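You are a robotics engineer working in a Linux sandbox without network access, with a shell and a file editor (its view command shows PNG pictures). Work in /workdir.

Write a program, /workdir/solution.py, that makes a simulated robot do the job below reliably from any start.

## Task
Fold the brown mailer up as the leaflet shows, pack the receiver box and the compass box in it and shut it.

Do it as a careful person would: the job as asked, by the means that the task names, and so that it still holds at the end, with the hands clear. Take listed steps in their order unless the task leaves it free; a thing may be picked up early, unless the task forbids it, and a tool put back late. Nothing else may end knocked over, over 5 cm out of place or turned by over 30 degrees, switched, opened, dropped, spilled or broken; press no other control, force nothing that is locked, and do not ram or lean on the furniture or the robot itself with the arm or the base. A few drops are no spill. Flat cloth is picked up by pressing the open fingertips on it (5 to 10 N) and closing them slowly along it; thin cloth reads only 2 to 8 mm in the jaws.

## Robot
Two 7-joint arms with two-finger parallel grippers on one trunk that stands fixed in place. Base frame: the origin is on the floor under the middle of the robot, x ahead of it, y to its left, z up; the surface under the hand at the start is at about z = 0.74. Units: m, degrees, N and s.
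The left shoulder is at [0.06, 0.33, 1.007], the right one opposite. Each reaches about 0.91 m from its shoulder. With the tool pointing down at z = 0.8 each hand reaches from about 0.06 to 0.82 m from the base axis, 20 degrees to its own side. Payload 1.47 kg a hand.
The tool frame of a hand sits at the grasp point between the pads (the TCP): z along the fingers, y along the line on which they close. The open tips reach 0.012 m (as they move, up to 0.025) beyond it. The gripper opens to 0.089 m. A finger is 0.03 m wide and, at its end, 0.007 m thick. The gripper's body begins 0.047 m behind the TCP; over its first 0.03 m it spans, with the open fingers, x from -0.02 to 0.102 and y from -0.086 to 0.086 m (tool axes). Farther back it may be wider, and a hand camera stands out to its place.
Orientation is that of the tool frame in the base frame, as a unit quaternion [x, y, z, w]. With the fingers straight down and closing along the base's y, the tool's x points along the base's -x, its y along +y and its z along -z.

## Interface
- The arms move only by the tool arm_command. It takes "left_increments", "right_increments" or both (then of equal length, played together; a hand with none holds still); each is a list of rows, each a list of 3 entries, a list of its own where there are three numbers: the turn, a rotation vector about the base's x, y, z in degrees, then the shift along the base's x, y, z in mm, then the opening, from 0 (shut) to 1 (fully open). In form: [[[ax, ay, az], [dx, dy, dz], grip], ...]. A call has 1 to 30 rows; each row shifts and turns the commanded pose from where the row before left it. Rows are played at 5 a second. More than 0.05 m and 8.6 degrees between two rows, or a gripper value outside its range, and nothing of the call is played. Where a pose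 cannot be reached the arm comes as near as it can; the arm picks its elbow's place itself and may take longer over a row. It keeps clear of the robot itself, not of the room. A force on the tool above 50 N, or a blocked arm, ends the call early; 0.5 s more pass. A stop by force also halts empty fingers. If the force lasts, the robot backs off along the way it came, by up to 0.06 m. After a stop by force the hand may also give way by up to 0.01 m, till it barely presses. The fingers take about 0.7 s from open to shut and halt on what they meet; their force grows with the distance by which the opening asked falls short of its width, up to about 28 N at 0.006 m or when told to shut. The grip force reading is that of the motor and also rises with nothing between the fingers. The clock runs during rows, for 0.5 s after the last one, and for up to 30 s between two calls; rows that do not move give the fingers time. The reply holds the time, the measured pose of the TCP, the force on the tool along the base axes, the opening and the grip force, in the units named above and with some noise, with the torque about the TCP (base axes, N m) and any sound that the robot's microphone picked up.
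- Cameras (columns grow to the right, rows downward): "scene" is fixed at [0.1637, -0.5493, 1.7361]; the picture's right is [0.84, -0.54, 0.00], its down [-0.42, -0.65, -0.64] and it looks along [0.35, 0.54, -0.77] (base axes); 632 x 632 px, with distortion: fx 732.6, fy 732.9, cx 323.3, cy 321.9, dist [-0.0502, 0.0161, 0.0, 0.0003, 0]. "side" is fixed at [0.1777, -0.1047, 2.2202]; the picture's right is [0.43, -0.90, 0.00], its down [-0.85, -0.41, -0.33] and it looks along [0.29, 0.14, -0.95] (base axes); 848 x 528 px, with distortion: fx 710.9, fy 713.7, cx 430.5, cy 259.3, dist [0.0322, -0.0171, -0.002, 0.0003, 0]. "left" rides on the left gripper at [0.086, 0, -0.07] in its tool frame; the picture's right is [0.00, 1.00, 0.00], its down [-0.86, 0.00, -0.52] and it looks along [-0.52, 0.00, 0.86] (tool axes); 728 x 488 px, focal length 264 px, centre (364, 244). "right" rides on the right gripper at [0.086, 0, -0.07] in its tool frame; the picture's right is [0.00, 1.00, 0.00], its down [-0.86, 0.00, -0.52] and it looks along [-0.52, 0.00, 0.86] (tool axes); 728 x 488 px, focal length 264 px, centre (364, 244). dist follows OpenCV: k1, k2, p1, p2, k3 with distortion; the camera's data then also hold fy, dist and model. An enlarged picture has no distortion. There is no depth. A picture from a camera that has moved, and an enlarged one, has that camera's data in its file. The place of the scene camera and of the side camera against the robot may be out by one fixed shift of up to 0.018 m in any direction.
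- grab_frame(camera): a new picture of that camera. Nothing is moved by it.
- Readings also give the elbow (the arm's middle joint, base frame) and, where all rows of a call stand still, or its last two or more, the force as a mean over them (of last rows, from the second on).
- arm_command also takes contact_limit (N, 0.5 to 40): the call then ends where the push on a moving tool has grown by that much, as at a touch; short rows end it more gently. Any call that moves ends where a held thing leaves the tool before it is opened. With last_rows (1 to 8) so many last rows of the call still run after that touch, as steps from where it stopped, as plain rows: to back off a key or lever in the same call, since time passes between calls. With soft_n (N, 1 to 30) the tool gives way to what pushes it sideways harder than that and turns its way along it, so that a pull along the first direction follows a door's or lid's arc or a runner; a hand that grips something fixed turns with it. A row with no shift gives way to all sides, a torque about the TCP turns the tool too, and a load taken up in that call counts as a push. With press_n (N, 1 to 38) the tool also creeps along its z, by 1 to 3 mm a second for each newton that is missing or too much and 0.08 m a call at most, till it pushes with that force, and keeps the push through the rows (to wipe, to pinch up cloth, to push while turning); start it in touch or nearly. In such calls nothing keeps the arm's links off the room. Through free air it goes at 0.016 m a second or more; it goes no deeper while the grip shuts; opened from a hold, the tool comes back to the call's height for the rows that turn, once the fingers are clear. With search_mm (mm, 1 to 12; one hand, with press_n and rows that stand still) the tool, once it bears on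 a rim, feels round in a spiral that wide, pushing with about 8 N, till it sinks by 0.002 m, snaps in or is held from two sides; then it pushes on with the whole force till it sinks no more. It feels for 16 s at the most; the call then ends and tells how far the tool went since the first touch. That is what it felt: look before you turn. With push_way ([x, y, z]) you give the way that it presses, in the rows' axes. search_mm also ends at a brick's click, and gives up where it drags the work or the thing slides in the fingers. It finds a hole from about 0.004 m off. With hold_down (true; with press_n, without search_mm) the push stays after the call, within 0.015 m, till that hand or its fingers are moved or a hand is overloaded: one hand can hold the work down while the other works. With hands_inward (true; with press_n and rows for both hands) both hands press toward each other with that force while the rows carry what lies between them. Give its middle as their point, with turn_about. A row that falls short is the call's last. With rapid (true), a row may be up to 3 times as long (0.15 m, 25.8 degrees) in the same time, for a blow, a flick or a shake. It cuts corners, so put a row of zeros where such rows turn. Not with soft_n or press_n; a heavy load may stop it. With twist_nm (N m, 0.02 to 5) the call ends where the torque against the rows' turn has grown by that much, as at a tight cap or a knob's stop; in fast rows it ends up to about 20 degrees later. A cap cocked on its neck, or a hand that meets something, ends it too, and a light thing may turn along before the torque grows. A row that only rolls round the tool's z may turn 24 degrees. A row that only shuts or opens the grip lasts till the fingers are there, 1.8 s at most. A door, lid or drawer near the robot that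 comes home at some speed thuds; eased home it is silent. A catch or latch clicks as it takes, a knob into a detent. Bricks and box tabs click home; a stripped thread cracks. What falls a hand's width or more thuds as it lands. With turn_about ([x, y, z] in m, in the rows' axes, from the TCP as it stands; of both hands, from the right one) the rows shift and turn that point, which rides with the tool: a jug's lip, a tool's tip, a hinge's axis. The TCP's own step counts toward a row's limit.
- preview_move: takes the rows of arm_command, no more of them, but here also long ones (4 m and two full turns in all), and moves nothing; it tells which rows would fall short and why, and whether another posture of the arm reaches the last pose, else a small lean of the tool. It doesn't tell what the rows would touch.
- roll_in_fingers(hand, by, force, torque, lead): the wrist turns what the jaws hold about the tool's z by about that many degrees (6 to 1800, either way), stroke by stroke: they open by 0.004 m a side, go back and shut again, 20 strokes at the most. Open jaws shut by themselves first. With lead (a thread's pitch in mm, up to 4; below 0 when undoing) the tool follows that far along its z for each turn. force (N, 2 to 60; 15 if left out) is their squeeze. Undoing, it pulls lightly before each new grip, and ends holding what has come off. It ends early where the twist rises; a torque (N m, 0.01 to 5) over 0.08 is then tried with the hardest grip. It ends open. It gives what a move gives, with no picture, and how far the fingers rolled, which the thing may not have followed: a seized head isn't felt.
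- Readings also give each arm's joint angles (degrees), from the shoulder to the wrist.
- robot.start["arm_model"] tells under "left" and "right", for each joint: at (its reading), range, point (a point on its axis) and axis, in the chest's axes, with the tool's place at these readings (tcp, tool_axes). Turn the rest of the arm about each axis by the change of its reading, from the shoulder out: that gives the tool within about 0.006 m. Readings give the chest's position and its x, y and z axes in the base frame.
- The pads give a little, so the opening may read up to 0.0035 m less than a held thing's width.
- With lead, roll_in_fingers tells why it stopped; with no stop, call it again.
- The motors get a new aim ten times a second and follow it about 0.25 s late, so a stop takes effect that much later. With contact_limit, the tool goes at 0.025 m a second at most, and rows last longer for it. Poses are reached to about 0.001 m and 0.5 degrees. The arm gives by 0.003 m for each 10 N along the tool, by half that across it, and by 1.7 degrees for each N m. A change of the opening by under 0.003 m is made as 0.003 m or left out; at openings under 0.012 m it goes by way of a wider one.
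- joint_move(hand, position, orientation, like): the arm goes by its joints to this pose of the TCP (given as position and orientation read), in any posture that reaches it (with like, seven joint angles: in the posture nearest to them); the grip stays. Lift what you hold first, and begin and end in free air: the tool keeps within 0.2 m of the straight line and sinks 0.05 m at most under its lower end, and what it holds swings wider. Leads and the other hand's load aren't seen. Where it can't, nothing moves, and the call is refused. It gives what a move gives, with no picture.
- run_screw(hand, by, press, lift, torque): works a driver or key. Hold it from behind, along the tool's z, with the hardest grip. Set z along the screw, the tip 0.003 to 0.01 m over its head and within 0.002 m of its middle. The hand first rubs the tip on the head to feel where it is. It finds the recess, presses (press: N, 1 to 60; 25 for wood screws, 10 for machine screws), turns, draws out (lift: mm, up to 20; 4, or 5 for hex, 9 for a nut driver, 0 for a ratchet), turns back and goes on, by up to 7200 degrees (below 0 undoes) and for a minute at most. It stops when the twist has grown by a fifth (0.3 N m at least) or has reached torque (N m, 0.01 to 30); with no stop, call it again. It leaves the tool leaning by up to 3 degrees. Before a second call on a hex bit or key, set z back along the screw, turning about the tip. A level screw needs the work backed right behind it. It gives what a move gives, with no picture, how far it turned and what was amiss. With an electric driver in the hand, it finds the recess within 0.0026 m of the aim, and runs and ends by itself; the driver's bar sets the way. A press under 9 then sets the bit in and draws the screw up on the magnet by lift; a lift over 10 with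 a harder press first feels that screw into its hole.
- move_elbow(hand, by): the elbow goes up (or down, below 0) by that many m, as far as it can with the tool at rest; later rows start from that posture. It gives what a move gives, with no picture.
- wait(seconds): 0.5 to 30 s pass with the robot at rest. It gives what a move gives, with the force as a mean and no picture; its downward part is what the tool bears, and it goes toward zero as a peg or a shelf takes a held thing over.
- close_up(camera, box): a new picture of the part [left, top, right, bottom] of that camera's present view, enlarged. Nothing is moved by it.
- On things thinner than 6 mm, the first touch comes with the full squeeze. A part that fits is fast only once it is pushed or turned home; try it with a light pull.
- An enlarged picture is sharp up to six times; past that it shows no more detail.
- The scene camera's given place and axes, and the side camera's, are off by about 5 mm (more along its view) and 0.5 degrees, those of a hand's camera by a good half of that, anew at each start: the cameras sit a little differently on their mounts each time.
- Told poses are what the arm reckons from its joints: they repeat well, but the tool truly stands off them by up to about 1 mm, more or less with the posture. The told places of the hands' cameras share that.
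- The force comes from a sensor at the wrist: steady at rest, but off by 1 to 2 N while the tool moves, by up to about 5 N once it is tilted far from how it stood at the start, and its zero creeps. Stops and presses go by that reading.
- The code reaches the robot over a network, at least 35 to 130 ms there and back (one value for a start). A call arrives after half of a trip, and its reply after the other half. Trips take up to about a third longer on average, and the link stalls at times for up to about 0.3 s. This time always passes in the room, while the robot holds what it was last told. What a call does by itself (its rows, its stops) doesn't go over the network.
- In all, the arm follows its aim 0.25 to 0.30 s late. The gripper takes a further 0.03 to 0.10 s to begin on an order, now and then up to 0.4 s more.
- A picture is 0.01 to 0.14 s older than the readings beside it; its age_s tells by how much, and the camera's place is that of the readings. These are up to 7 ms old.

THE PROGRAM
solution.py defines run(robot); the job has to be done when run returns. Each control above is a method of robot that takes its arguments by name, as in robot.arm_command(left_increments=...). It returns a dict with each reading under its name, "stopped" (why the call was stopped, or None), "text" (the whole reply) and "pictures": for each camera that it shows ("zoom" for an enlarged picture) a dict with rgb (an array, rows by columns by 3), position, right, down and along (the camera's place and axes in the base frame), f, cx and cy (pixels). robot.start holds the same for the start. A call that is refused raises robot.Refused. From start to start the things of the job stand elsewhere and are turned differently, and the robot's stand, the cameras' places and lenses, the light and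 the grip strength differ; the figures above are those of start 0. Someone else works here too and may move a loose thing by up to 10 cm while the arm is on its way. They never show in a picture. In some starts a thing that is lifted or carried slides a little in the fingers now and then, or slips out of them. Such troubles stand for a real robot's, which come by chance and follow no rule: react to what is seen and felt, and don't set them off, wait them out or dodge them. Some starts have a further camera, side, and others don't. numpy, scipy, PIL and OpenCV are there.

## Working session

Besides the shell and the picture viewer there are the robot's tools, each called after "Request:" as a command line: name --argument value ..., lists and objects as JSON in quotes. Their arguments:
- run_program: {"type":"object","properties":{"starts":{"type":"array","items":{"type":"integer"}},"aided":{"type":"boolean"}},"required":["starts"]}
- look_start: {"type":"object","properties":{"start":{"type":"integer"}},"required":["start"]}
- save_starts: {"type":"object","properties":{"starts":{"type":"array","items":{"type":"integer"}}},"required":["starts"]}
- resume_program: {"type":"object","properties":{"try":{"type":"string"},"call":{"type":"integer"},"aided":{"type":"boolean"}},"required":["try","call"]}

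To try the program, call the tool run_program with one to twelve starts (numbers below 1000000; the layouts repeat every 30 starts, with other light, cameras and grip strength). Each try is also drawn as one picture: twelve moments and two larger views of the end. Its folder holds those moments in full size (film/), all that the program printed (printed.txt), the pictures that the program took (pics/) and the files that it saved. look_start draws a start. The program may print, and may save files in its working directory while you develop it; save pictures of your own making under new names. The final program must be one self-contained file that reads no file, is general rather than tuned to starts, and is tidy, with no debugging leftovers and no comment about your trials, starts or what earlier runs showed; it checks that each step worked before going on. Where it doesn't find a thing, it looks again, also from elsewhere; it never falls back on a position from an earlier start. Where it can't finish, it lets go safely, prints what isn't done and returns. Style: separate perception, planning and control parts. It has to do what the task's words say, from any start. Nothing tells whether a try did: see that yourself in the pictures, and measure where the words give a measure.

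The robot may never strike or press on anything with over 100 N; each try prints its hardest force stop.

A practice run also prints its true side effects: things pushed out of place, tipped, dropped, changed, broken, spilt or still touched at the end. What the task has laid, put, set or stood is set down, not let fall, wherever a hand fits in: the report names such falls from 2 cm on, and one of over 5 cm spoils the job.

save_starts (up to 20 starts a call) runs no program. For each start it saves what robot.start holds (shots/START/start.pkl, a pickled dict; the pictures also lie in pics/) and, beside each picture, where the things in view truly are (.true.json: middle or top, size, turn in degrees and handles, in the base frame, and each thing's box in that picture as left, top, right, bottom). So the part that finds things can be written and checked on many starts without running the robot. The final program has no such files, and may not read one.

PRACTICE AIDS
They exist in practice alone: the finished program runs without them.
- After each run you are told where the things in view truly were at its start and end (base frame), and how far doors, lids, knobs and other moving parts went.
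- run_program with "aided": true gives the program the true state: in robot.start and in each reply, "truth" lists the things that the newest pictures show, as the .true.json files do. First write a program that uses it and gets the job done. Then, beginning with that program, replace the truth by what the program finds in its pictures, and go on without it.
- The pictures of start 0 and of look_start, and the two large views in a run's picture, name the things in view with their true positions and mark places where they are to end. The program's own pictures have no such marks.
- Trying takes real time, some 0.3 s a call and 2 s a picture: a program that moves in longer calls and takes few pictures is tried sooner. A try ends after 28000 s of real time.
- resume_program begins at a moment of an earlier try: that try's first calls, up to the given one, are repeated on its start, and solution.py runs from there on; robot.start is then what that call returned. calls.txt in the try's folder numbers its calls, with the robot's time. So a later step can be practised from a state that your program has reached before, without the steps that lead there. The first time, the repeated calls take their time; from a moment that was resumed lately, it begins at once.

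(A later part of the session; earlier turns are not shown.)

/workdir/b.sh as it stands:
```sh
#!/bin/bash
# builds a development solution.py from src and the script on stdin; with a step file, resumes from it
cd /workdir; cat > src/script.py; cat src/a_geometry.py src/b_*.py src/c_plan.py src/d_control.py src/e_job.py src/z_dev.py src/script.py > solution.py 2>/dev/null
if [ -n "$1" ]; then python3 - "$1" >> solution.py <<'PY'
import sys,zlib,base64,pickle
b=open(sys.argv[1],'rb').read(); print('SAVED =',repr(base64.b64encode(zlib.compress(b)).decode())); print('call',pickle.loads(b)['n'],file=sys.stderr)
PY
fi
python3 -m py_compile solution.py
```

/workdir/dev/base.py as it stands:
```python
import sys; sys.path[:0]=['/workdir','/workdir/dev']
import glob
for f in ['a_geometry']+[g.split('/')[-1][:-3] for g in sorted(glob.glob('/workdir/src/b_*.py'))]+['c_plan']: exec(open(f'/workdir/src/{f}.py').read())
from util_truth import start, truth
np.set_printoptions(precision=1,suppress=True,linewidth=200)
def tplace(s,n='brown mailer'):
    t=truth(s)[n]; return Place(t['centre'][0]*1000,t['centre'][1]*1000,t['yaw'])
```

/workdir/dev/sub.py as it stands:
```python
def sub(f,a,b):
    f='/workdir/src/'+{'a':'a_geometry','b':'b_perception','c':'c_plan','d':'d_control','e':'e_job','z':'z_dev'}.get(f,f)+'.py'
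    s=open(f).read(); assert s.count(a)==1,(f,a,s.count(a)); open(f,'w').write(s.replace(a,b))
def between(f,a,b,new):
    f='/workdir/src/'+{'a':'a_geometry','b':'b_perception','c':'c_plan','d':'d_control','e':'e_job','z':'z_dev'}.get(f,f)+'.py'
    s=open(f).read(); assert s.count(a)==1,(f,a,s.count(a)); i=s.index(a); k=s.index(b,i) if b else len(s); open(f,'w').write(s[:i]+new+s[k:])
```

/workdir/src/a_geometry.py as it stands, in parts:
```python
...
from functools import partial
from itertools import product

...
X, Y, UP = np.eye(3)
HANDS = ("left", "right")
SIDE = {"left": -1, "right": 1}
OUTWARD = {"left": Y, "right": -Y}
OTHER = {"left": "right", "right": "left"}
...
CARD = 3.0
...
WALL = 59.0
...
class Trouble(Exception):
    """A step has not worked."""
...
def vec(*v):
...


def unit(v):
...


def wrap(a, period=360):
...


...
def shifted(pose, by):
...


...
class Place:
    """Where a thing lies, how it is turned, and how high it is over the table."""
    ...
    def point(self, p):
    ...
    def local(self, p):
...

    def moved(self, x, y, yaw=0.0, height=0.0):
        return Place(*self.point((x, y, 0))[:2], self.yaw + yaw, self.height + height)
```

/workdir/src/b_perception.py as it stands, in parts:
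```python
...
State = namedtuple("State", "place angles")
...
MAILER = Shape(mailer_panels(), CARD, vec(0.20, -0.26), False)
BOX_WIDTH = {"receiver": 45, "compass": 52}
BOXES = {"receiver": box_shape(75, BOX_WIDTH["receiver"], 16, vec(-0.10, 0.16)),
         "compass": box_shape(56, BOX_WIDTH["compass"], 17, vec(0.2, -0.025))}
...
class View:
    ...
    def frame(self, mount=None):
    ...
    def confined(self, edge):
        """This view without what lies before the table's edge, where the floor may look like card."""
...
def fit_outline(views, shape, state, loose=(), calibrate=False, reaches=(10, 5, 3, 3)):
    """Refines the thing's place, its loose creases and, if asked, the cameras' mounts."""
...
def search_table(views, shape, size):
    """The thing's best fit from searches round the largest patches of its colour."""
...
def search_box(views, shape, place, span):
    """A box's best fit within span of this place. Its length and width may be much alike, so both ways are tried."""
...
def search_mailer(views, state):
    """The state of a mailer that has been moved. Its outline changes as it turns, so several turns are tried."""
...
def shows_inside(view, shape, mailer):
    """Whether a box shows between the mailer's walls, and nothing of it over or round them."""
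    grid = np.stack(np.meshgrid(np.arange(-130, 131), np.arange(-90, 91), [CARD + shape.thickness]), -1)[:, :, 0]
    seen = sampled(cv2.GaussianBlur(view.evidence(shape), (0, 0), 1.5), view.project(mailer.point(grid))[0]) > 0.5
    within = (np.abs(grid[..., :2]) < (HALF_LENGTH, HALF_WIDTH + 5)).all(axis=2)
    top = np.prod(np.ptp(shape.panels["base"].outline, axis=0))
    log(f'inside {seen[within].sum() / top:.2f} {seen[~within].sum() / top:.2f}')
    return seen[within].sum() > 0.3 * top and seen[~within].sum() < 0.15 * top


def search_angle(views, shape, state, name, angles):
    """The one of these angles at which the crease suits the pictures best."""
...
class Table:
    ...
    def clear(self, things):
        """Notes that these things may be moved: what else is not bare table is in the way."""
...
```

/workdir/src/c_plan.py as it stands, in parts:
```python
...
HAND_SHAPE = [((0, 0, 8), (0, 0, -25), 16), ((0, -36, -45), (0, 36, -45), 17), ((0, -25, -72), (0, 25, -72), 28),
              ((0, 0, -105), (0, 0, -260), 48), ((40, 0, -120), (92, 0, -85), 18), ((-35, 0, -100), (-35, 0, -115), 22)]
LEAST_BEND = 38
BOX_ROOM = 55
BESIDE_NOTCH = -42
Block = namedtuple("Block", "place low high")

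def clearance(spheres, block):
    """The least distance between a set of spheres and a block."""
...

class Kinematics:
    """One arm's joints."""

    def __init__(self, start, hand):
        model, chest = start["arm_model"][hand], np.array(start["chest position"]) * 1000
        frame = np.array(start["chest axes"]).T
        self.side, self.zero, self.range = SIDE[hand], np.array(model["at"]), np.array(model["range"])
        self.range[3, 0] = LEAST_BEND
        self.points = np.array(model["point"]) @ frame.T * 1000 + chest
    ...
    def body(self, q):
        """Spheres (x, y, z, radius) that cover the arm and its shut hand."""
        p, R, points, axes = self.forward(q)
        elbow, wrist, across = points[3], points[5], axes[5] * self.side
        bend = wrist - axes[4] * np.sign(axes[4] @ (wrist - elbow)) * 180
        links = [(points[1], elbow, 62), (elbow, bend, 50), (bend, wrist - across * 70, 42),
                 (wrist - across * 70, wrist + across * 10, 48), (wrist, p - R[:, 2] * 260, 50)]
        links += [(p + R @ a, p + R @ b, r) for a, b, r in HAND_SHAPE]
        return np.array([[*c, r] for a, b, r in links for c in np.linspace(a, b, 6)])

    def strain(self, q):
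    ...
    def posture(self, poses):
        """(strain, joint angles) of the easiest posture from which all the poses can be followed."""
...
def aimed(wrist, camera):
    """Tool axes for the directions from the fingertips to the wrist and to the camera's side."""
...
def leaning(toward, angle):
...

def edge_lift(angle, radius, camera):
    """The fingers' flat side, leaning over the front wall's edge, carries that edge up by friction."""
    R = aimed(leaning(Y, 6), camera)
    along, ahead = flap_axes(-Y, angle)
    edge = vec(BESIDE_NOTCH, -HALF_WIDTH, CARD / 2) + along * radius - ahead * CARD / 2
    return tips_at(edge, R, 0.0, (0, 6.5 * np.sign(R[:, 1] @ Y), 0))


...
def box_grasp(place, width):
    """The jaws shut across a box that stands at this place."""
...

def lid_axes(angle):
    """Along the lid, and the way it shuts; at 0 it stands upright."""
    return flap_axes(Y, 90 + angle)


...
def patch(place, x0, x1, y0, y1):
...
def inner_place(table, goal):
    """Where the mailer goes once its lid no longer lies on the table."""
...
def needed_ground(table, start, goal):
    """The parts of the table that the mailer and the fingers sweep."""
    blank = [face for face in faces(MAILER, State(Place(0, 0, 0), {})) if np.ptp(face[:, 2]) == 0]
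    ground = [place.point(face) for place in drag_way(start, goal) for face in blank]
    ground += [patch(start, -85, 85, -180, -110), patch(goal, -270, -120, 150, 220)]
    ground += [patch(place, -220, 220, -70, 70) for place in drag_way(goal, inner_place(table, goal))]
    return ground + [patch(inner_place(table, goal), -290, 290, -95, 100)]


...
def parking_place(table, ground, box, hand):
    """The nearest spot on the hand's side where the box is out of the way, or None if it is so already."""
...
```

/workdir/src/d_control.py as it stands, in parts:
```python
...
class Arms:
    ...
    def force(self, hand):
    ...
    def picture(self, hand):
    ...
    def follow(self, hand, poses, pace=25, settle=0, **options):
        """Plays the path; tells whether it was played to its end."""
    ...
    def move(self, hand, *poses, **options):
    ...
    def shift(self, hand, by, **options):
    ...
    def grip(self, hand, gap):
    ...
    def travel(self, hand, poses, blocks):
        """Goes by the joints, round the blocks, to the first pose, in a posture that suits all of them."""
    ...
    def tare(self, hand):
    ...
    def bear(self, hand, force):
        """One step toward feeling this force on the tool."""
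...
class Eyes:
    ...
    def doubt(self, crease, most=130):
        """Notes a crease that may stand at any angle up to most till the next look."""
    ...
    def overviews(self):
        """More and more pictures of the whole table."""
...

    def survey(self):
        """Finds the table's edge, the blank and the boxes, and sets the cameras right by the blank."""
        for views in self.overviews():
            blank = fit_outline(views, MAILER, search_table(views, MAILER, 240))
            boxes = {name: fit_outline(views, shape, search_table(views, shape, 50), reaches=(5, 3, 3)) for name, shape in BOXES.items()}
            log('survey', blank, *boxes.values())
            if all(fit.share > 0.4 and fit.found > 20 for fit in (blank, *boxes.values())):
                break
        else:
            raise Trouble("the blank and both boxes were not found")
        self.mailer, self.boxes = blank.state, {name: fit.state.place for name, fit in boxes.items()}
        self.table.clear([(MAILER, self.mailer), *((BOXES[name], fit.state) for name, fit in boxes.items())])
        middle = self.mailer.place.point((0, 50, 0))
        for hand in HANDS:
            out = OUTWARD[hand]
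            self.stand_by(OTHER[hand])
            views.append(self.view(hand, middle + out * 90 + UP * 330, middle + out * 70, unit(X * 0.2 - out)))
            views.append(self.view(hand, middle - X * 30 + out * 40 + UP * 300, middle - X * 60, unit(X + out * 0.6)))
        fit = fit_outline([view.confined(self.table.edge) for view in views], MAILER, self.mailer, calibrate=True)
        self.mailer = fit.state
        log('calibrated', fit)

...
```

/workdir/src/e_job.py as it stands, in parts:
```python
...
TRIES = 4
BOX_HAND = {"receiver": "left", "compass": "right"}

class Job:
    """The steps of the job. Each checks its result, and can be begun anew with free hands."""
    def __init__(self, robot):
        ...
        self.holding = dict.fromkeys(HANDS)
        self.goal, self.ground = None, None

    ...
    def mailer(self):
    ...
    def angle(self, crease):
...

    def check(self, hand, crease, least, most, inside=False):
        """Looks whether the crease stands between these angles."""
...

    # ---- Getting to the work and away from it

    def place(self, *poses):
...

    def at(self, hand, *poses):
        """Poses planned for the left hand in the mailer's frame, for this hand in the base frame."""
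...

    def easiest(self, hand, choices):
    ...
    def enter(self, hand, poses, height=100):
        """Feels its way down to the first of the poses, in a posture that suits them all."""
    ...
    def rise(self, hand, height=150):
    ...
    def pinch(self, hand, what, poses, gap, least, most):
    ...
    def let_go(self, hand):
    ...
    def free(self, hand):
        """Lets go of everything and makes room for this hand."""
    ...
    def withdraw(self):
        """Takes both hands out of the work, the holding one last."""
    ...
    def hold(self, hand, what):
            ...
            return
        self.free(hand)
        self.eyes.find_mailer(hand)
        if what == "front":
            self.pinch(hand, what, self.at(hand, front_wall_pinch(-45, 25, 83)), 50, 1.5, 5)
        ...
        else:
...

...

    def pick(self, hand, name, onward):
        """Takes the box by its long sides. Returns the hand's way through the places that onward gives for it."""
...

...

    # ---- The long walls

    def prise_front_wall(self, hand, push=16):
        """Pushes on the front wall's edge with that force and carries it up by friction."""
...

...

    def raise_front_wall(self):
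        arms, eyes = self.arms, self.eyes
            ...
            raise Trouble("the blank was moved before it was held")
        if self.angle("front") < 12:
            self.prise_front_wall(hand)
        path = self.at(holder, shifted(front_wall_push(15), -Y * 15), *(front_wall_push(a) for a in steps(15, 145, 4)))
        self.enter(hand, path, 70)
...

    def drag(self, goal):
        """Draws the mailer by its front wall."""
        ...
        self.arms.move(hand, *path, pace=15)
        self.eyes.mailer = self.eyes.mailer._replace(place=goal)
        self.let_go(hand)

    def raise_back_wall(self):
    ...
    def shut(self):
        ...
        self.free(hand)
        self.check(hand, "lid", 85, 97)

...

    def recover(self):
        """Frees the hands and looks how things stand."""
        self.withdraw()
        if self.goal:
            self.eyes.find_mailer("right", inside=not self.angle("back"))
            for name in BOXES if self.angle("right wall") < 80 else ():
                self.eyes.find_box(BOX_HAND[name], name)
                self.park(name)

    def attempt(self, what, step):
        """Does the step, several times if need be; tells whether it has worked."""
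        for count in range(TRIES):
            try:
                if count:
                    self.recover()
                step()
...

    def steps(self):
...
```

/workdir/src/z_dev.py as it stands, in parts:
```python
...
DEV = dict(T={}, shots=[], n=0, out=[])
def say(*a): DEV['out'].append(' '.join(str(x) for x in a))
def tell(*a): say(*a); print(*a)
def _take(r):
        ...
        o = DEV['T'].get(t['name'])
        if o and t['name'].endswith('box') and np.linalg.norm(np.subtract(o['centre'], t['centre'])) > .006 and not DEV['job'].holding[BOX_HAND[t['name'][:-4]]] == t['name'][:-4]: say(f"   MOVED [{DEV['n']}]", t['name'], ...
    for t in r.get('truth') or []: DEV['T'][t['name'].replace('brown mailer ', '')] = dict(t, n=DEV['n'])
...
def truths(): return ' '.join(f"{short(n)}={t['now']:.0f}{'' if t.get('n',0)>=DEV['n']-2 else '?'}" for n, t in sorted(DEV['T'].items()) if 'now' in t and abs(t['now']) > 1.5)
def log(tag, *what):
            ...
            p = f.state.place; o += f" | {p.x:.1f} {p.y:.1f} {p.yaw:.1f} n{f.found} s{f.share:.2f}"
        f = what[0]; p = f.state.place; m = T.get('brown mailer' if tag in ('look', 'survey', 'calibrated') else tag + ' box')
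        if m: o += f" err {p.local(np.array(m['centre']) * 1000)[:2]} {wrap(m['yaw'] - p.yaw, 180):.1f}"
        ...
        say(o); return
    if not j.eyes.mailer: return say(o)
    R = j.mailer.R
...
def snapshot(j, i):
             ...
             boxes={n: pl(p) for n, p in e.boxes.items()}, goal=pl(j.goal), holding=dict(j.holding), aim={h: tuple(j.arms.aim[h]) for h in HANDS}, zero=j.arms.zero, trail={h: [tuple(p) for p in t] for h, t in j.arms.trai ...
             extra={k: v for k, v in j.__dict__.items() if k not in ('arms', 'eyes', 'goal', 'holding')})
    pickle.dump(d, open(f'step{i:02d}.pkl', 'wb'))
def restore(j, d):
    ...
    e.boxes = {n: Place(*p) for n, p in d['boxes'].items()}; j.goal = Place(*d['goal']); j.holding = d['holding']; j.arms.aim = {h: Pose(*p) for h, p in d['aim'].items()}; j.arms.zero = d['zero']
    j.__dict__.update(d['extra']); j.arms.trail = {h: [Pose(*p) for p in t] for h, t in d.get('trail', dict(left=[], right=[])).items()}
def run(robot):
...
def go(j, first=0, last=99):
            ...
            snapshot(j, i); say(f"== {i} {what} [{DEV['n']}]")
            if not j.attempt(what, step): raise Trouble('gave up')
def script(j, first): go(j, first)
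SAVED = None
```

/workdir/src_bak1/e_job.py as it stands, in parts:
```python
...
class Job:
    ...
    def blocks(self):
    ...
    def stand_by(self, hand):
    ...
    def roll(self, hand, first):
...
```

```bash
cd /workdir && cat > /tmp/e.py <<'EOF'
exec(open('/workdir/dev/sub.py').read())
sub('b',"    log(f'inside {seen[within].sum() / top:.2f} {seen[~within].sum() / top:.2f}')\n    return seen[within].sum() > 0.3 * top","    log(f'inside {seen[within].sum() / top:.2f} {seen[~within].sum() / top:.2f}')\n    return seen[within].sum() > 0.2 * top")
sub('a','from itertools import product','from itertools import chain, product')
between('d','    def survey(self):','','''    def seek(self, what, shape, size, *known):
        """Looks for the thing over the whole table, in known pictures first. Returns its state and the pictures."""
        for views in chain(known, self.overviews()):
            fit = search_table(views, shape, size)
            log('seek ' + what, fit)
            if fit.share > 0.4 and fit.found > 20:
                return fit.state, views
        raise Trouble(f"the {what} was not found")

    def survey(self):
        """Finds the table's edge and the blank, sets the cameras right by the blank, and finds the boxes."""
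        self.mailer, views = self.seek("blank", MAILER, 240)
        middle = self.mailer.place.point((0, 50, 0))
        for hand in HANDS:
            out = OUTWARD[hand]
            self.stand_by(OTHER[hand])
            views.append(self.view(hand, middle + out * 90 + UP * 330, middle + out * 70, unit(X * 0.2 - out)))
            views.append(self.view(hand, middle - X * 30 + out * 40 + UP * 300, middle - X * 60, unit(X + out * 0.6)))
        fit = fit_outline([view.confined(self.table.edge) for view in views], MAILER, self.mailer, calibrate=True)
        log('calibrated', fit)
        boxes = {name: self.seek(name + " box", shape, 50, views)[0] for name, shape in BOXES.items()}
        self.mailer, self.boxes = fit.state, {name: state.place for name, state in boxes.items()}
        self.table.clear([(MAILER, self.mailer), *((BOXES[name], state) for name, state in boxes.items())])

    def find_mailer(self, hand, inside=False):
        """Measures the mailer's place and its loose creases, and returns the picture.
        With inside, the look is from behind the front wall."""
        for eye, target in ((vec(-60, 130, 300), vec(-30, 40, 0)), (vec(-110, 200, 260), vec(-50, 60, 0)), (vec(-20, 200, 380), vec(0, 80, 0))):
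            mirror, back = vec(1, OUTWARD[hand][1], 1), self.mailer.place.R @ Y
            origin = self.mailer.place.origin + back * inside * max(0, 10 - (eye * mirror) @ back)
            views = [self.view(hand, origin + eye * mirror, origin + target * mirror).confined(self.table.edge)]
            for moved in (False, True):
                state = search_mailer(views, self.mailer) if moved else self.mailer
                for name in MAILER.panels:
                    if name in self.unsure or name in self.loose & {"front", "back"}:
                        angles = self.unsure.get(name, state.angles.get(name, 0) + vec(0, 4, -4, 8, -8, 12, -12, 16, -16))
                        state = state._replace(angles={**state.angles, name: search_angle(views, MAILER, state, name, angles)})
                fit = fit_outline(views, MAILER, state, sorted(self.loose | set(self.unsure)))
                log('look', fit, hand, views)
                if fit.share > 0.7 and fit.found > 50:
                    self.mailer, self.loose, self.unsure = fit.state, self.loose | set(self.unsure), {}
                    return views[0]
        raise Trouble("the mailer was not found")

    def box_hand(self, name):
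        """The hand on whose side of the mailer the box lies."""
        return "left" if self.boxes[name].y > self.mailer.place.y else "right"

    def find_box(self, hand, name):
        """Looks at the box from close by; if it has gone, over the whole table first."""
        for count, offset in enumerate((vec(-30, 0, 290), vec(-30, 0, 290), OUTWARD[hand] * 90 + UP * 280)):
            if count == 1:
                self.boxes[name] = self.seek(name + " box", BOXES[name], 50)[0].place
                self.stand_by(OTHER[hand])
            spot = self.boxes[name].origin
            view = self.view(hand, spot + offset, spot - X * 60).confined(self.table.edge)
            fit = search_box([view], BOXES[name], self.boxes[name], 120)
            log(name, fit)
            if fit.share > 0.6 and fit.found > 20:
                self.boxes[name] = fit.state.place
                return fit.state.place
        raise Trouble(f"the {name} box was not found")

    def still_there(self, hand, name):
        """Looks from where the hand is whether the box lies where it was found."""
        fit = fit_outline([self.view(hand)], BOXES[name], State(self.boxes[name], {}))
        log(name, fit)
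        return fit.share > 0.35 and fit.found > 12 and fit.state.place.near(self.boxes[name], 6, 6)
''')
sub('a','''    def moved(self, x''','''    def near(self, other, distance, angle):
        return np.hypot(self.x - other.x, self.y - other.y) < distance and abs(wrap(self.yaw - other.yaw)) < angle

    def moved(self, x''')

# planning
sub('c','''class Kinematics:''','''def chained(links):
    """Spheres (x, y, z, radius) along links that are given by their ends and their radius."""
    return np.array([[*centre, radius] for a, b, radius in links for centre in np.linspace(a, b, 6)])


def hand_body(p, R):
    return chained((p + R @ a, p + R @ b, radius) for a, b, radius in HAND_SHAPE)


class Kinematics:''')
sub('c','''        links += [(p + R @ a, p + R @ b, r) for a, b, r in HAND_SHAPE]
        return np.array([[*c, r] for a, b, r in links for c in np.linspace(a, b, 6)])
''','''        return np.vstack([chained(links), hand_body(p, R)])
''')
sub('c','"""Spheres (x, y, z, radius) that cover the arm and its shut hand."""','"""Spheres that cover the arm and its shut hand."""')
sub('c','''def edge_lift(angle, radius, camera):
    """The fingers' flat side, leaning over the front wall's edge, carries that edge up by friction."""
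    R = aimed(leaning(Y, 6), camera)
''','''def edge_lift(angle, radius, camera, roll=0.0):
    """The fingers' flat side, leaning over the front wall's edge, carries that edge up by friction.
    They follow the wall's first turn by the share roll."""
    R = aimed(leaning(Y, 6 + roll * min(angle, 20)), camera)
''')
sub('c','''def lid_axes(angle):''','''def low_way(start, goal, yaw):
    """The places that a box passes just over the table while it turns by yaw."""
    count = int(max(np.linalg.norm(goal - start.origin) / 60, abs(yaw) / 45)) + 2
    return [Place(*p[:2], start.yaw + a, CARRY_HEIGHT) for p, a in zip(np.linspace(start.origin, goal, count), np.linspace(0, yaw, count))]


def parking_ways(box, spot):
    """For either way of gripping a box, the places that it passes on its way aside."""
    return [[start, *low_way(start, spot.origin, 0)] for start in (box, box.moved(0, 0, 180))]


def packing_ways(box, mailer, slot):
    """For each way of gripping and turning a box, the places that it passes: out round the lid's wing,
    in to the side wall, and over that to above the slot, which is an x in the mailer's frame."""
    x, y, _ = mailer.local(box.origin)
    side, ways = np.sign(x), []
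    for yaw in wrap(mailer.yaw - 90 - box.yaw, 180) + vec(-180, 0, 180):
        last = np.clip(yaw, -25, 25)
        start = Place(box.x, box.y, mailer.yaw - 90 - yaw)
        out = low_way(start, mailer.point((side * max(abs(x), 265), y, 0)), 0)
        along = low_way(out[-1], mailer.point((side * 265, -15, 0)), yaw - last)
        over = [mailer.moved(*p) for p in ((side * 165, -15, -90 - last, CARRY_HEIGHT), (side * 150, -15, -90 - last, 76), (slot, -5, -90, 76))]
        ways.append([start, *out, *along[1:], *over])
    return ways


def lid_axes(angle):''')
sub('c','BOX_ROOM = 55\n','BOX_ROOM = 55\nCARRY_HEIGHT = 15\n')
sub('c','''    return ground + [patch(inner_place(table, goal), -290, 290, -95, 100)]''','''    return ground + [patch(inner_place(table, goal), *span) for span in ((-290, 290, -95, 100), (-170, 170, 100, 140))]''')

# job
sub('e','BOX_HAND = {"receiver": "left", "compass": "right"}','SLOT = {"receiver": -31.5, "compass": 31.5}')
sub('e','self.goal, self.ground = None, None','self.goal, self.ground, self.site = None, None, None')
sub('e','''    # ---- Getting to the work''','''    def displaced(self):
        return self.site is not None and not self.mailer.near(self.site, 30, 12)

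    def locate(self, hand):
        """Looks whether the mailer still lies where it is worked on, and returns the picture."""
        view = self.eyes.find_mailer(hand, inside=self.site is not None and not self.angle("back"))
        if self.displaced():
            raise Trouble("the mailer is out of its place")
        return view

    # ---- Getting to the work''')
sub('e','''        self.free(hand)
        self.eyes.find_mailer(hand)
        if what == "front":''','''        self.free(hand)
        self.locate(hand)
        if what == "front":''')
between('e','    def pick(self','    # ---- The long walls','''    def pick(self, hand, name, ways):
        """Takes the box by its long sides. Returns the hand's poses along the easiest of the ways from where it lies."""
        arms, eyes, width = self.arms, self.eyes, BOX_WIDTH[name]

        def cost(way):
            room = clearance(hand_body(way[0].p, way[0].R), eyes.blocks()[-1])
            return arms.model[hand].posture(way)[0] + 10 * max(0, 30 - room)
        for _ in range(3):
            way = min(([box_grasp(place, width) for place in places] for places in ways(eyes.find_box(hand, name))), key=cost)
            arms.travel(hand, [shifted(way[0], UP * 100), *way], eyes.blocks())
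            if eyes.still_there(hand, name):
                break
        else:
            raise Trouble(f"the {name} box does not stay where it was seen")
        arms.grip(hand, width + 26)
        arms.move(hand, way[0]._replace(gap=width + 26), pace=10, contact_limit=8)
        self.holding[hand] = name
        arms.pinch(hand, width - 4, width + 6)
        log('picked ' + name, hand)
        return way[1:]

    def carry(self, hand, name, way):
        for pose in way:
            self.arms.move(hand, pose)
            self.eyes.boxes[name] = Place(*pose.p[:2], self.eyes.boxes[name].yaw)
            if self.arms.pose(hand).gap < BOX_WIDTH[name] - 5:
                self.let_go(hand)
                raise Trouble(f"the {name} box slipped out")

    def set_down(self, hand, pose):
        """Lowers the box till it is borne, and lets go."""
        self.arms.follow(hand, [shifted(pose, -UP * 3)], pace=4, contact_limit=4)
        log('set down', hand)
        if self.arms.pose(hand).p[2] > pose.p[2] + 22:
            raise Trouble("the box met something on its way down")
        self.let_go(hand)

    def park(self, name):
        """Moves the box aside if it lies where the blank has to go."""
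        hand = self.eyes.box_hand(name)
        others = [patch(place, -30, 30, -30, 30) for other, place in self.eyes.boxes.items() if other != name]
        spot = parking_place(self.eyes.table, self.ground + others, self.eyes.boxes[name], hand)
        if spot:
            self.free(hand)
            way = self.pick(hand, name, lambda box: parking_ways(box, spot))
            self.carry(hand, name, way)
            self.set_down(hand, shifted(way[-1], -UP * CARRY_HEIGHT))
            self.eyes.find_box(hand, name)

    def pack(self, name):
        hand = self.eyes.box_hand(name)
        self.free(hand)
        if shows_inside(self.locate(hand), BOXES[name], self.mailer):
            return
        self.carry(hand, name, self.pick(hand, name, lambda box: packing_ways(box, self.mailer, SLOT[name])))
        self.set_down(hand, box_grasp(self.mailer.moved(SLOT[name], 0, -90, CARD), BOX_WIDTH[name]))
        if not shows_inside(self.locate(hand), BOXES[name], self.mailer):
            raise Trouble(f"the {name} box does not lie in the mailer")

''')
between('e','    def prise_front_wall','    def raise_front_wall','''    def prise_front_wall(self, hand, roll, push=16):
        """Pushes on the front wall's edge with that force and carries it up by friction."""
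        arms, holder, back = self.arms, OTHER[hand], self.mailer.R @ Y
        self.enter(hand, self.easiest(hand, [self.at(holder, shifted(edge_lift(0, WALL + 8, camera), UP * 10), edge_lift(20, WALL, camera, roll))
                                             for camera in (X, -X)]))
        camera = X * np.sign(arms.aim[hand].R[:, 0] @ self.mailer.R @ X) * -SIDE[holder]
        arms.tare(hand)
        squeeze, sink = -7.0, -1.0

        def go(*angles):
            arms.move(hand, *self.at(holder, *(shifted(edge_lift(a, WALL - squeeze, camera, roll), -UP * sink) for a in angles)), pace=3, settle=2)
            log(f'prise {squeeze:.1f} {sink:.1f}', hand, holder)
        for level in (0, 0, 0.3 * push, 0.6 * push, 0.9 * push, push):
            if level:
                arms.bear(holder, UP * 31 + back * level / 2)
                squeeze = max(squeeze, -2) + min(5, (level + arms.force(hand) @ back) / 1.5)
            sink += np.clip((4 - arms.force(hand)[2]) / 2.2, -1, 1.5)
            go(0)
        for a0, a1 in ((0, 10), (10, 22), (22, 35), (35, 52)):
            if -arms.force(hand) @ back < push / 4:
                break
            squeeze += np.clip((push + arms.force(hand) @ back) / 1.5, -2, 4)
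            go(*steps(a0, a1, 3))
        arms.shift(hand, -back * 50, pace=5)
        arms.bear(holder, UP * 24)
        self.rise(hand, 110)
        self.eyes.doubt("front", 40)
        self.eyes.find_mailer(hand)

''')
sub('e','''        if self.angle("front") < 12:
            self.prise_front_wall(hand)
''','''        for roll in (0, 0.6, 0.3):
            if self.angle("front") < 12:
                self.prise_front_wall(hand, roll)
        if self.angle("front") < 12:
            raise Trouble("the front wall's edge does not come up")
''')
sub('e','''        self.eyes.mailer = self.eyes.mailer._replace(place=goal)
        self.let_go(hand)
''','''        self.eyes.mailer, self.site = self.eyes.mailer._replace(place=goal), goal
        self.let_go(hand)
        self.locate(hand)
''')
sub('e','''        self.check(hand, "lid", 85, 97)''','''        self.check(hand, "lid", 78, 100)''')
between('e','    def recover(self):','    def attempt','''    def recover(self):
        """Frees the hands, looks how things stand, and puts back what has been moved."""
        self.withdraw()
        if self.goal:
            self.eyes.find_mailer("right", inside=not self.angle("back"))
            for name in BOXES if self.angle("right wall") < 80 else ():
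                self.eyes.find_box(self.eyes.box_hand(name), name)
                self.park(name)
            if self.displaced() and self.angle("lid") < 30:
                self.drag(self.site)

''')
sub('z',"DEV['job'].holding[BOX_HAND[t['name'][:-4]]] == t['name'][:-4]","t['name'][:-4] in DEV['job'].holding.values()")
sub('z',"m = T.get('brown mailer' if tag in ('look', 'survey', 'calibrated') else tag + ' box')","m = T.get('brown mailer' if tag in ('look', 'seek blank', 'calibrated') else tag.replace('seek ', '').replace(' box', '') + ' box')")
sub('z',"    if not j.eyes.mailer: return say(o)","    if not j.eyes.mailer or not what: return say(o)")
sub('z',"extra={k: v for k, v in j.__dict__.items() if k not in ('arms', 'eyes', 'goal', 'holding')})","site=pl(j.site), extra={k: v for k, v in j.__dict__.items() if k not in ('arms', 'eyes', 'goal', 'holding', 'site')})")
sub('z',"    j.__dict__.update(d['extra']);","    j.site = d.get('site') and Place(*d['site']); j.__dict__.update(d['extra']);")
EOF
python3 /tmp/e.py && ./b.sh </dev/null; grep -n "def enter" -A5 src/e_job.py
```

```text
56:    def enter(self, hand, poses, height=100):
57-        """Feels its way down to the first of the poses, in a posture that suits them all."""
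58-        self.arms.travel(hand, [shifted(poses[0], UP * height), *poses[::3], poses[-1]], self.eyes.blocks())
59-        self.arms.move(hand, poses[0], pace=10, contact_limit=8)
60-
61-    def rise(self, hand, height=150):
```

```bash
cd /workdir && cat > /tmp/e.py <<'EOF'
exec(open('/workdir/dev/sub.py').read())
between('e','        self.enter(hand, self.easiest(hand, [self.at(holder, shifted(edge_lift','        arms.tare(hand)\n        squeeze','''
        def way(camera):
            return self.at(holder, shifted(edge_lift(0, WALL + 8, camera), UP * 10), edge_lift(20, WALL, camera, roll))
        camera = min((X, -X), key=lambda each: arms.model[hand].posture(way(each))[0])
        self.enter(hand, way(camera))
''')
EOF
python3 /tmp/e.py && ./b.sh </dev/null
cat > dev/c6.py <<'EOF'
exec(open('/workdir/dev/base.py').read())
import time
rng=np.random.default_rng(0); K={h:Kinematics(start(0),h) for h in HANDS}; bad=0; t=time.time(); worst=[]
for i in range(60):
    h=HANDS[i%2]; m=Place(rng.uniform(500,585),rng.uniform(-80,80),-90+rng.uniform(-3,3))
    while True:
        b=Place(rng.uniform(420,730),OUTWARD[h][1]*rng.uniform(150,520),rng.uniform(-180,180)); x,y,_=m.local(b.origin)
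        if (abs(x)>345 or y>155 and abs(x)>225 or y>195) and np.linalg.norm((b.origin-K[h].points[1])[:2])<680 and np.sign(x)==SIDE[h]: break
    blk=Block(m,vec(-140,-70,0),vec(140,75,225)); fine=[Block(m,vec(-96,-60,0),vec(96,60,63)),Block(m,vec(-132,52,62),vec(132,68,225))]
    ws=[[box_grasp(p,48) for p in w] for w in packing_ways(b,m,SIDE[h]*31.5)]
    cs=[K[h].posture(w)[0]+10*max(0,30-clearance(hand_body(w[0].p,w[0].R),blk)) for w in ws]; w=ws[int(np.argmin(cs))]
    room=min(clearance(hand_body(p.p,p.R),f) for p in w[:-1] for f in fine)
    ok=K[h].posture([shifted(w[0],UP*100),*w,box_grasp(m.moved(SIDE[h]*31.5,0,-90,CARD),48)])
    if min(cs)>150 or room<10 or ok[0]>150: print(h,f'{m.x:.0f} {m.y:.0f} | {b.x:.0f} {b.y:.0f} {b.yaw:.0f}',np.array(cs),round(room),len(w),ok)
print(time.time()-t)
EOF
python3 dev/c6.py
```

```text
48.5128538608551
```

```bash
cd /workdir && cat >> src/e_job.py <<'EOF'


def run(robot):
    job = Job(robot)
    left_to_do = list(job.steps())
    while left_to_do and job.attempt(*left_to_do[0]):
        del left_to_do[0]
    job.attempt("take the hands clear", job.withdraw, recover=False)
    if left_to_do:
        print("Not done: " + "; ".join(what for what, _ in left_to_do) + ".")
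    else:
        print("The mailer is folded, packed and shut.")
EOF
cat > /tmp/e.py <<'EOF'
exec(open('/workdir/dev/sub.py').read())
sub('e','''    def attempt(self, what, step):''','''    def attempt(self, what, step, recover=True):''')
sub('e','''                if count:
''','''                if count and recover:
''')
sub('z',"            if not j.attempt(what, step): raise Trouble('gave up')\n","            if not j.attempt(what, step): j.attempt('clear', j.withdraw, False); raise Trouble('gave up')\n    if last == 99: j.attempt('clear', j.withdraw, False); tell('DONE', truths())\n")
EOF
python3 /tmp/e.py && ./b.sh </dev/null; sed -n '/def withdraw/,/def hold(/p' src/e_job.py
```

```text
    def withdraw(self):
        """Takes both hands out of the work, the holding one last."""
        for hand in sorted(HANDS, key=lambda each: bool(self.holding[each])):
            self.arms.retrace(hand)
            self.let_go(hand)
        for hand in HANDS:
            self.eyes.stand_by(hand)

    def hold(self, hand, what):
```

Request:
run_program --starts '[40,43,30,32,33,34,36,37,38,39,42,44]' --aided true

```text
start 40: the program ran to its end; ended at 1360 s after 599 calls; force stops 0; side effects: none; picture: runs/061_start40/film.png
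truly, at the start (base frame, m): brown mailer middle [0.451, -0.001, 0.741], turned -102.0 degrees; receiver box middle [0.549, 0.267, 0.748], turned 141.0 degrees; brown mailer inside top [0.455, -0.002, 0.743], turned -102.0 degrees; compass box middle [0.529, -0.313, 0.748], turned 0.0 degrees; brown mailer right back ear middle [0.509, -0.131, 0.741], turned to 0.0 degrees (shut 90.0, open 0.0); brown mailer right inner wall middle [0.41, -0.185, 0.741], turned to 0.0 degrees (shut 90.0, open 0.0); brown mailer left outer wall middle [0.477, 0.119, 0.741], turned to -0.0 degrees (shut 90.0, open 0.0); brown mailer right wall top middle [0.417, -0.153, 0.741], turned to 0.0 degrees (shut 90.0, open 0.0); brown mailer left wall top middle [0.484, 0.151, 0.741], turned to 0.0 degrees (shut 90.0, open 0.0); brown mailer left front ear middle [0.393, 0.129, 0.741], turned to -0.0 degrees (shut 90.0, open 0.0); brown mailer left inner wall middle [0.491, 0.183, 0.741], turned to 0.0 degrees (shut 90.0, open 0.0); brown mailer right lid wing middle [0.596, -0.139, 0.741], turned to 0.0 degrees (shut 90.0, open 0.0); brown mailer right outer wall middle [0.424, -0.121, 0.741], turned to -0.0 degrees (shut 90.0, open 0.0); brown mailer left back ear middle [0.558, 0.093, 0.741], turned to 0.0 degrees (shut 90.0, open 0.0); brown mailer front wall middle [0.367, 0.017, 0.741], turned to 0.0 degrees (shut 90.0, open 0.0); brown mailer back wall middle [0.535, -0.019, 0.741], turned to -0.0 degrees (shut 90.0, open 0.0)
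truly, at the end (base frame, m): brown mailer middle [0.509, 0.047, 0.741], turned -90.0 degrees; receiver box middle [0.506, 0.081, 0.751], turned 1.0 degrees; brown mailer inside top [0.513, 0.047, 0.743], turned -90.0 degrees; compass box middle [0.507, 0.016, 0.751], turned 180.0 degrees; brown mailer left wall top middle [0.508, 0.138, 0.801], turned to 87.8 degrees (shut 90.0, open 0.0); brown mailer left front ear middle [0.476, 0.137, 0.77], turned to 89.5 degrees (shut 90.0, open 0.0); brown mailer left outer wall middle [0.508, 0.141, 0.771], turned to 89.5 degrees (shut 90.0, open 0.0); brown mailer left inner wall middle [0.508, 0.134, 0.772], turned to 91.5 degrees (shut 90.0, open 0.0); brown mailer left lid wing middle [0.509, 0.13, 0.777], turned to 89.0 degrees (shut 90.0, open 0.0); brown mailer left back ear middle [0.539, 0.138, 0.769], turned to 89.5 degrees (shut 90.0, open 0.0); ball bearing middle [0.695, -0.555, 0.763], turned -90.0 degrees; brown mailer lid middle [0.509, 0.047, 0.798], turned to 91.2 degrees (shut 90.0, open 0.0); brown mailer right wall top middle [0.509, -0.043, 0.801], turned to 88.9 degrees (shut 90.0, open 0.0); brown mailer front wall middle [0.452, 0.047, 0.771], turned to 89.2 degrees (shut 90.0, open 0.0); brown mailer tuck flap middle [0.455, 0.047, 0.77], turned to 88.4 degrees (shut 90.0, open 0.0); brown mailer right front ear middle [0.477, -0.043, 0.77], turned to 89.5 degrees (shut 90.0, open 0.0)
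truly, parts that move: brown mailer right back ear turns from 90 (shut) to 0 (open) degrees: 0 at the start, -14.6 to 148.9 on the way, 89.5 at the end; brown mailer right inner wall turns from 90 (shut) to 0 (open) degrees: 0 at the start, 0 to 108.6 on the way, 90.4 at the end; brown mailer left outer wall turns from 90 (shut) to 0 (open) degrees: -0 at the start, -0 to 93.8 on the way, 89.5 at the end; brown mailer right wall top turns from 90 (shut) to 0 (open) degrees: 0 at the start, -0.8 to 99.3 on the way, 88.9 at the end; brown mailer left wall top turns from 90 (shut) to 0 (open) degrees: 0 at the start, 0 to 98.9 on the way, 87.8 at the end; brown mailer left front ear turns from 90 (shut) to 0 (open) degrees: -0 at the start, -9.4 to 151.9 on the way, 89.5 at the end; brown mailer left inner wall turns from 90 (shut) to 0 (open) degrees: 0 at the start, 0 to 106.8 on the way, 91.5 at the end; brown mailer right lid wing turns from 90 (shut) to 0 (open) degrees: 0 at the start, 0 to 146.2 on the way, 89 at the end
DONE BW=91 FW=89 LBE=90 LFE=90 LIW=92 LLW=89 LOW=90 LWT=88 lid=91 RBE=90 RFE=90 RIW=90 RLW=89 ROW=90 RWT=89 TF=88
real 1772 s, cpu 63

start 43: the program ran to its end; ended at 1480 s after 633 calls; force stops 0; side effects: none; picture: runs/061_start43/film.png
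truly, at the start (base frame, m): brown mailer middle [0.511, 0.092, 0.741], turned -18.0 degrees; receiver box middle [0.49, 0.423, 0.748], turned 50.0 degrees; brown mailer inside top [0.512, 0.095, 0.743], turned -18.0 degrees; compass box middle [0.567, -0.185, 0.748], turned -139.0 degrees; brown mailer left back ear middle [0.428, 0.208, 0.741], turned to 0.0 degrees (shut 90.0, open 0.0); brown mailer left lid wing middle [0.465, 0.287, 0.741], turned to 0.0 degrees (shut 90.0, open 0.0); brown mailer left wall top middle [0.362, 0.14, 0.741], turned to -0.0 degrees (shut 90.0, open 0.0); brown mailer left inner wall middle [0.332, 0.15, 0.741], turned to -0.0 degrees (shut 90.0, open 0.0); brown mailer left outer wall middle [0.394, 0.13, 0.741], turned to -0.0 degrees (shut 90.0, open 0.0); brown mailer back wall middle [0.537, 0.174, 0.741], turned to -0.0 degrees (shut 90.0, open 0.0); brown mailer lid middle [0.564, 0.254, 0.741], turned to -0.0 degrees (shut 90.0, open 0.0); brown mailer left front ear middle [0.375, 0.047, 0.741], turned to -0.0 degrees (shut 90.0, open 0.0); brown mailer front wall middle [0.484, 0.01, 0.741], turned to 0.0 degrees (shut 90.0, open 0.0); brown mailer tuck flap middle [0.589, 0.33, 0.741], turned to -0.0 degrees (shut 90.0, open 0.0); brown mailer right front ear middle [0.594, -0.024, 0.741], turned to -0.0 degrees (shut 90.0, open 0.0); brown mailer right lid wing middle [0.662, 0.222, 0.741], turned to 0.0 degrees (shut 90.0, open 0.0)
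truly, at the end (base frame, m): brown mailer middle [0.512, 0.0, 0.741], turned -89.0 degrees; receiver box middle [0.511, 0.03, 0.751], turned 2.0 degrees; brown mailer inside top [0.516, 0.0, 0.743], turned -89.0 degrees; compass box middle [0.511, -0.031, 0.751], turned 1.0 degrees; ball bearing middle [0.695, -0.455, 0.763], turned -90.0 degrees; brown mailer right wall top middle [0.514, -0.091, 0.801], turned to 89.4 degrees (shut 90.0, open 0.0); brown mailer left wall top middle [0.511, 0.09, 0.801], turned to 88.8 degrees (shut 90.0, open 0.0); brown mailer right front ear middle [0.482, -0.091, 0.77], turned to 89.5 degrees (shut 90.0, open 0.0); brown mailer left front ear middle [0.479, 0.089, 0.77], turned to 89.5 degrees (shut 90.0, open 0.0); brown mailer left outer wall middle [0.511, 0.093, 0.771], turned to 89.5 degrees (shut 90.0, open 0.0); brown mailer right outer wall middle [0.514, -0.094, 0.771], turned to 89.5 degrees (shut 90.0, open 0.0); ball bearing middle [0.695, -0.56, 0.763], turned -90.0 degrees; brown mailer left inner wall middle [0.511, 0.086, 0.772], turned to 90.5 degrees (shut 90.0, open 0.0); brown mailer right inner wall middle [0.514, -0.087, 0.772], turned to 89.9 degrees (shut 90.0, open 0.0); brown mailer right lid wing middle [0.514, -0.083, 0.777], turned to 89.0 degrees (shut 90.0, open 0.0); brown mailer left lid wing middle [0.512, 0.082, 0.777], turned to 89.0 degrees (shut 90.0, open 0.0)
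truly, parts that move: brown mailer left back ear turns from 90 (shut) to 0 (open) degrees: 0 at the start, -14.3 to 150.5 on the way, 89.5 at the end; brown mailer left lid wing turns from 90 (shut) to 0 (open) degrees: 0 at the start, -23.8 to 145.9 on the way, 89 at the end; brown mailer left wall top turns from 90 (shut) to 0 (open) degrees: -0 at the start, -0 to 99 on the way, 88.8 at the end; brown mailer left inner wall turns from 90 (shut) to 0 (open) degrees: -0 at the start, -0 to 109.9 on the way, 90.5 at the end; brown mailer left outer wall turns from 90 (shut) to 0 (open) degrees: -0 at the start, -0 to 94.2 on the way, 89.5 at the end; brown mailer back wall turns from 90 (shut) to 0 (open) degrees: -0 at the start, -0 to 142.9 on the way, 91.2 at the end; brown mailer lid turns from 90 (shut) to 0 (open) degrees: -0 at the start, -2.7 to 91.2 on the way, 91.2 at the end; brown mailer left front ear turns from 90 (shut) to 0 (open) degrees: -0 at the start, -12.8 to 150.7 on the way, 89.5 at the end
Trying to raise the front wall: the right hand was stopped: stopped in row 8 (right hand): the force on the tool changed by as much as was asked; the commanded pose now lies on the row's line, as far along as the tool got.
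DONE BW=91 FW=89 LBE=90 LFE=90 LIW=90 LLW=89 LOW=90 LWT=89 lid=91 RBE=90 RFE=90 RIW=90 RLW=89 ROW=90 RWT=89 TF=88
real 1894 s, cpu 73

start 30: the program ran to its end; ended at 1368 s after 595 calls; force stops 0; side effects: none; picture: runs/061_start30/film.png
truly, at the start (base frame, m): brown mailer middle [0.606, 0.006, 0.741], turned 33.0 degrees; receiver box middle [0.59, 0.383, 0.748], turned 22.0 degrees; brown mailer inside top [0.603, 0.01, 0.743], turned 33.0 degrees; compass box middle [0.668, -0.282, 0.748], turned 21.0 degrees; brown mailer left inner wall middle [0.447, -0.095, 0.741], turned to 0.0 degrees (shut 90.0, open 0.0); brown mailer left wall top middle [0.474, -0.077, 0.741], turned to -0.0 degrees (shut 90.0, open 0.0); brown mailer left front ear middle [0.554, -0.127, 0.741], turned to -0.0 degrees (shut 90.0, open 0.0); brown mailer left outer wall middle [0.502, -0.06, 0.741], turned to -0.0 degrees (shut 90.0, open 0.0); brown mailer tuck flap middle [0.471, 0.218, 0.741], turned to -0.0 degrees (shut 90.0, open 0.0); brown mailer left lid wing middle [0.426, 0.095, 0.741], turned to 0.0 degrees (shut 90.0, open 0.0); brown mailer lid middle [0.514, 0.15, 0.741], turned to -0.0 degrees (shut 90.0, open 0.0); brown mailer left back ear middle [0.463, 0.016, 0.741], turned to 0.0 degrees (shut 90.0, open 0.0); brown mailer front wall middle [0.652, -0.066, 0.741], turned to 0.0 degrees (shut 90.0, open 0.0); brown mailer back wall middle [0.559, 0.079, 0.741], turned to -0.0 degrees (shut 90.0, open 0.0); brown mailer right lid wing middle [0.601, 0.206, 0.741], turned to 0.0 degrees (shut 90.0, open 0.0); brown mailer right back ear middle [0.657, 0.139, 0.741], turned to 0.0 degrees (shut 90.0, open 0.0)
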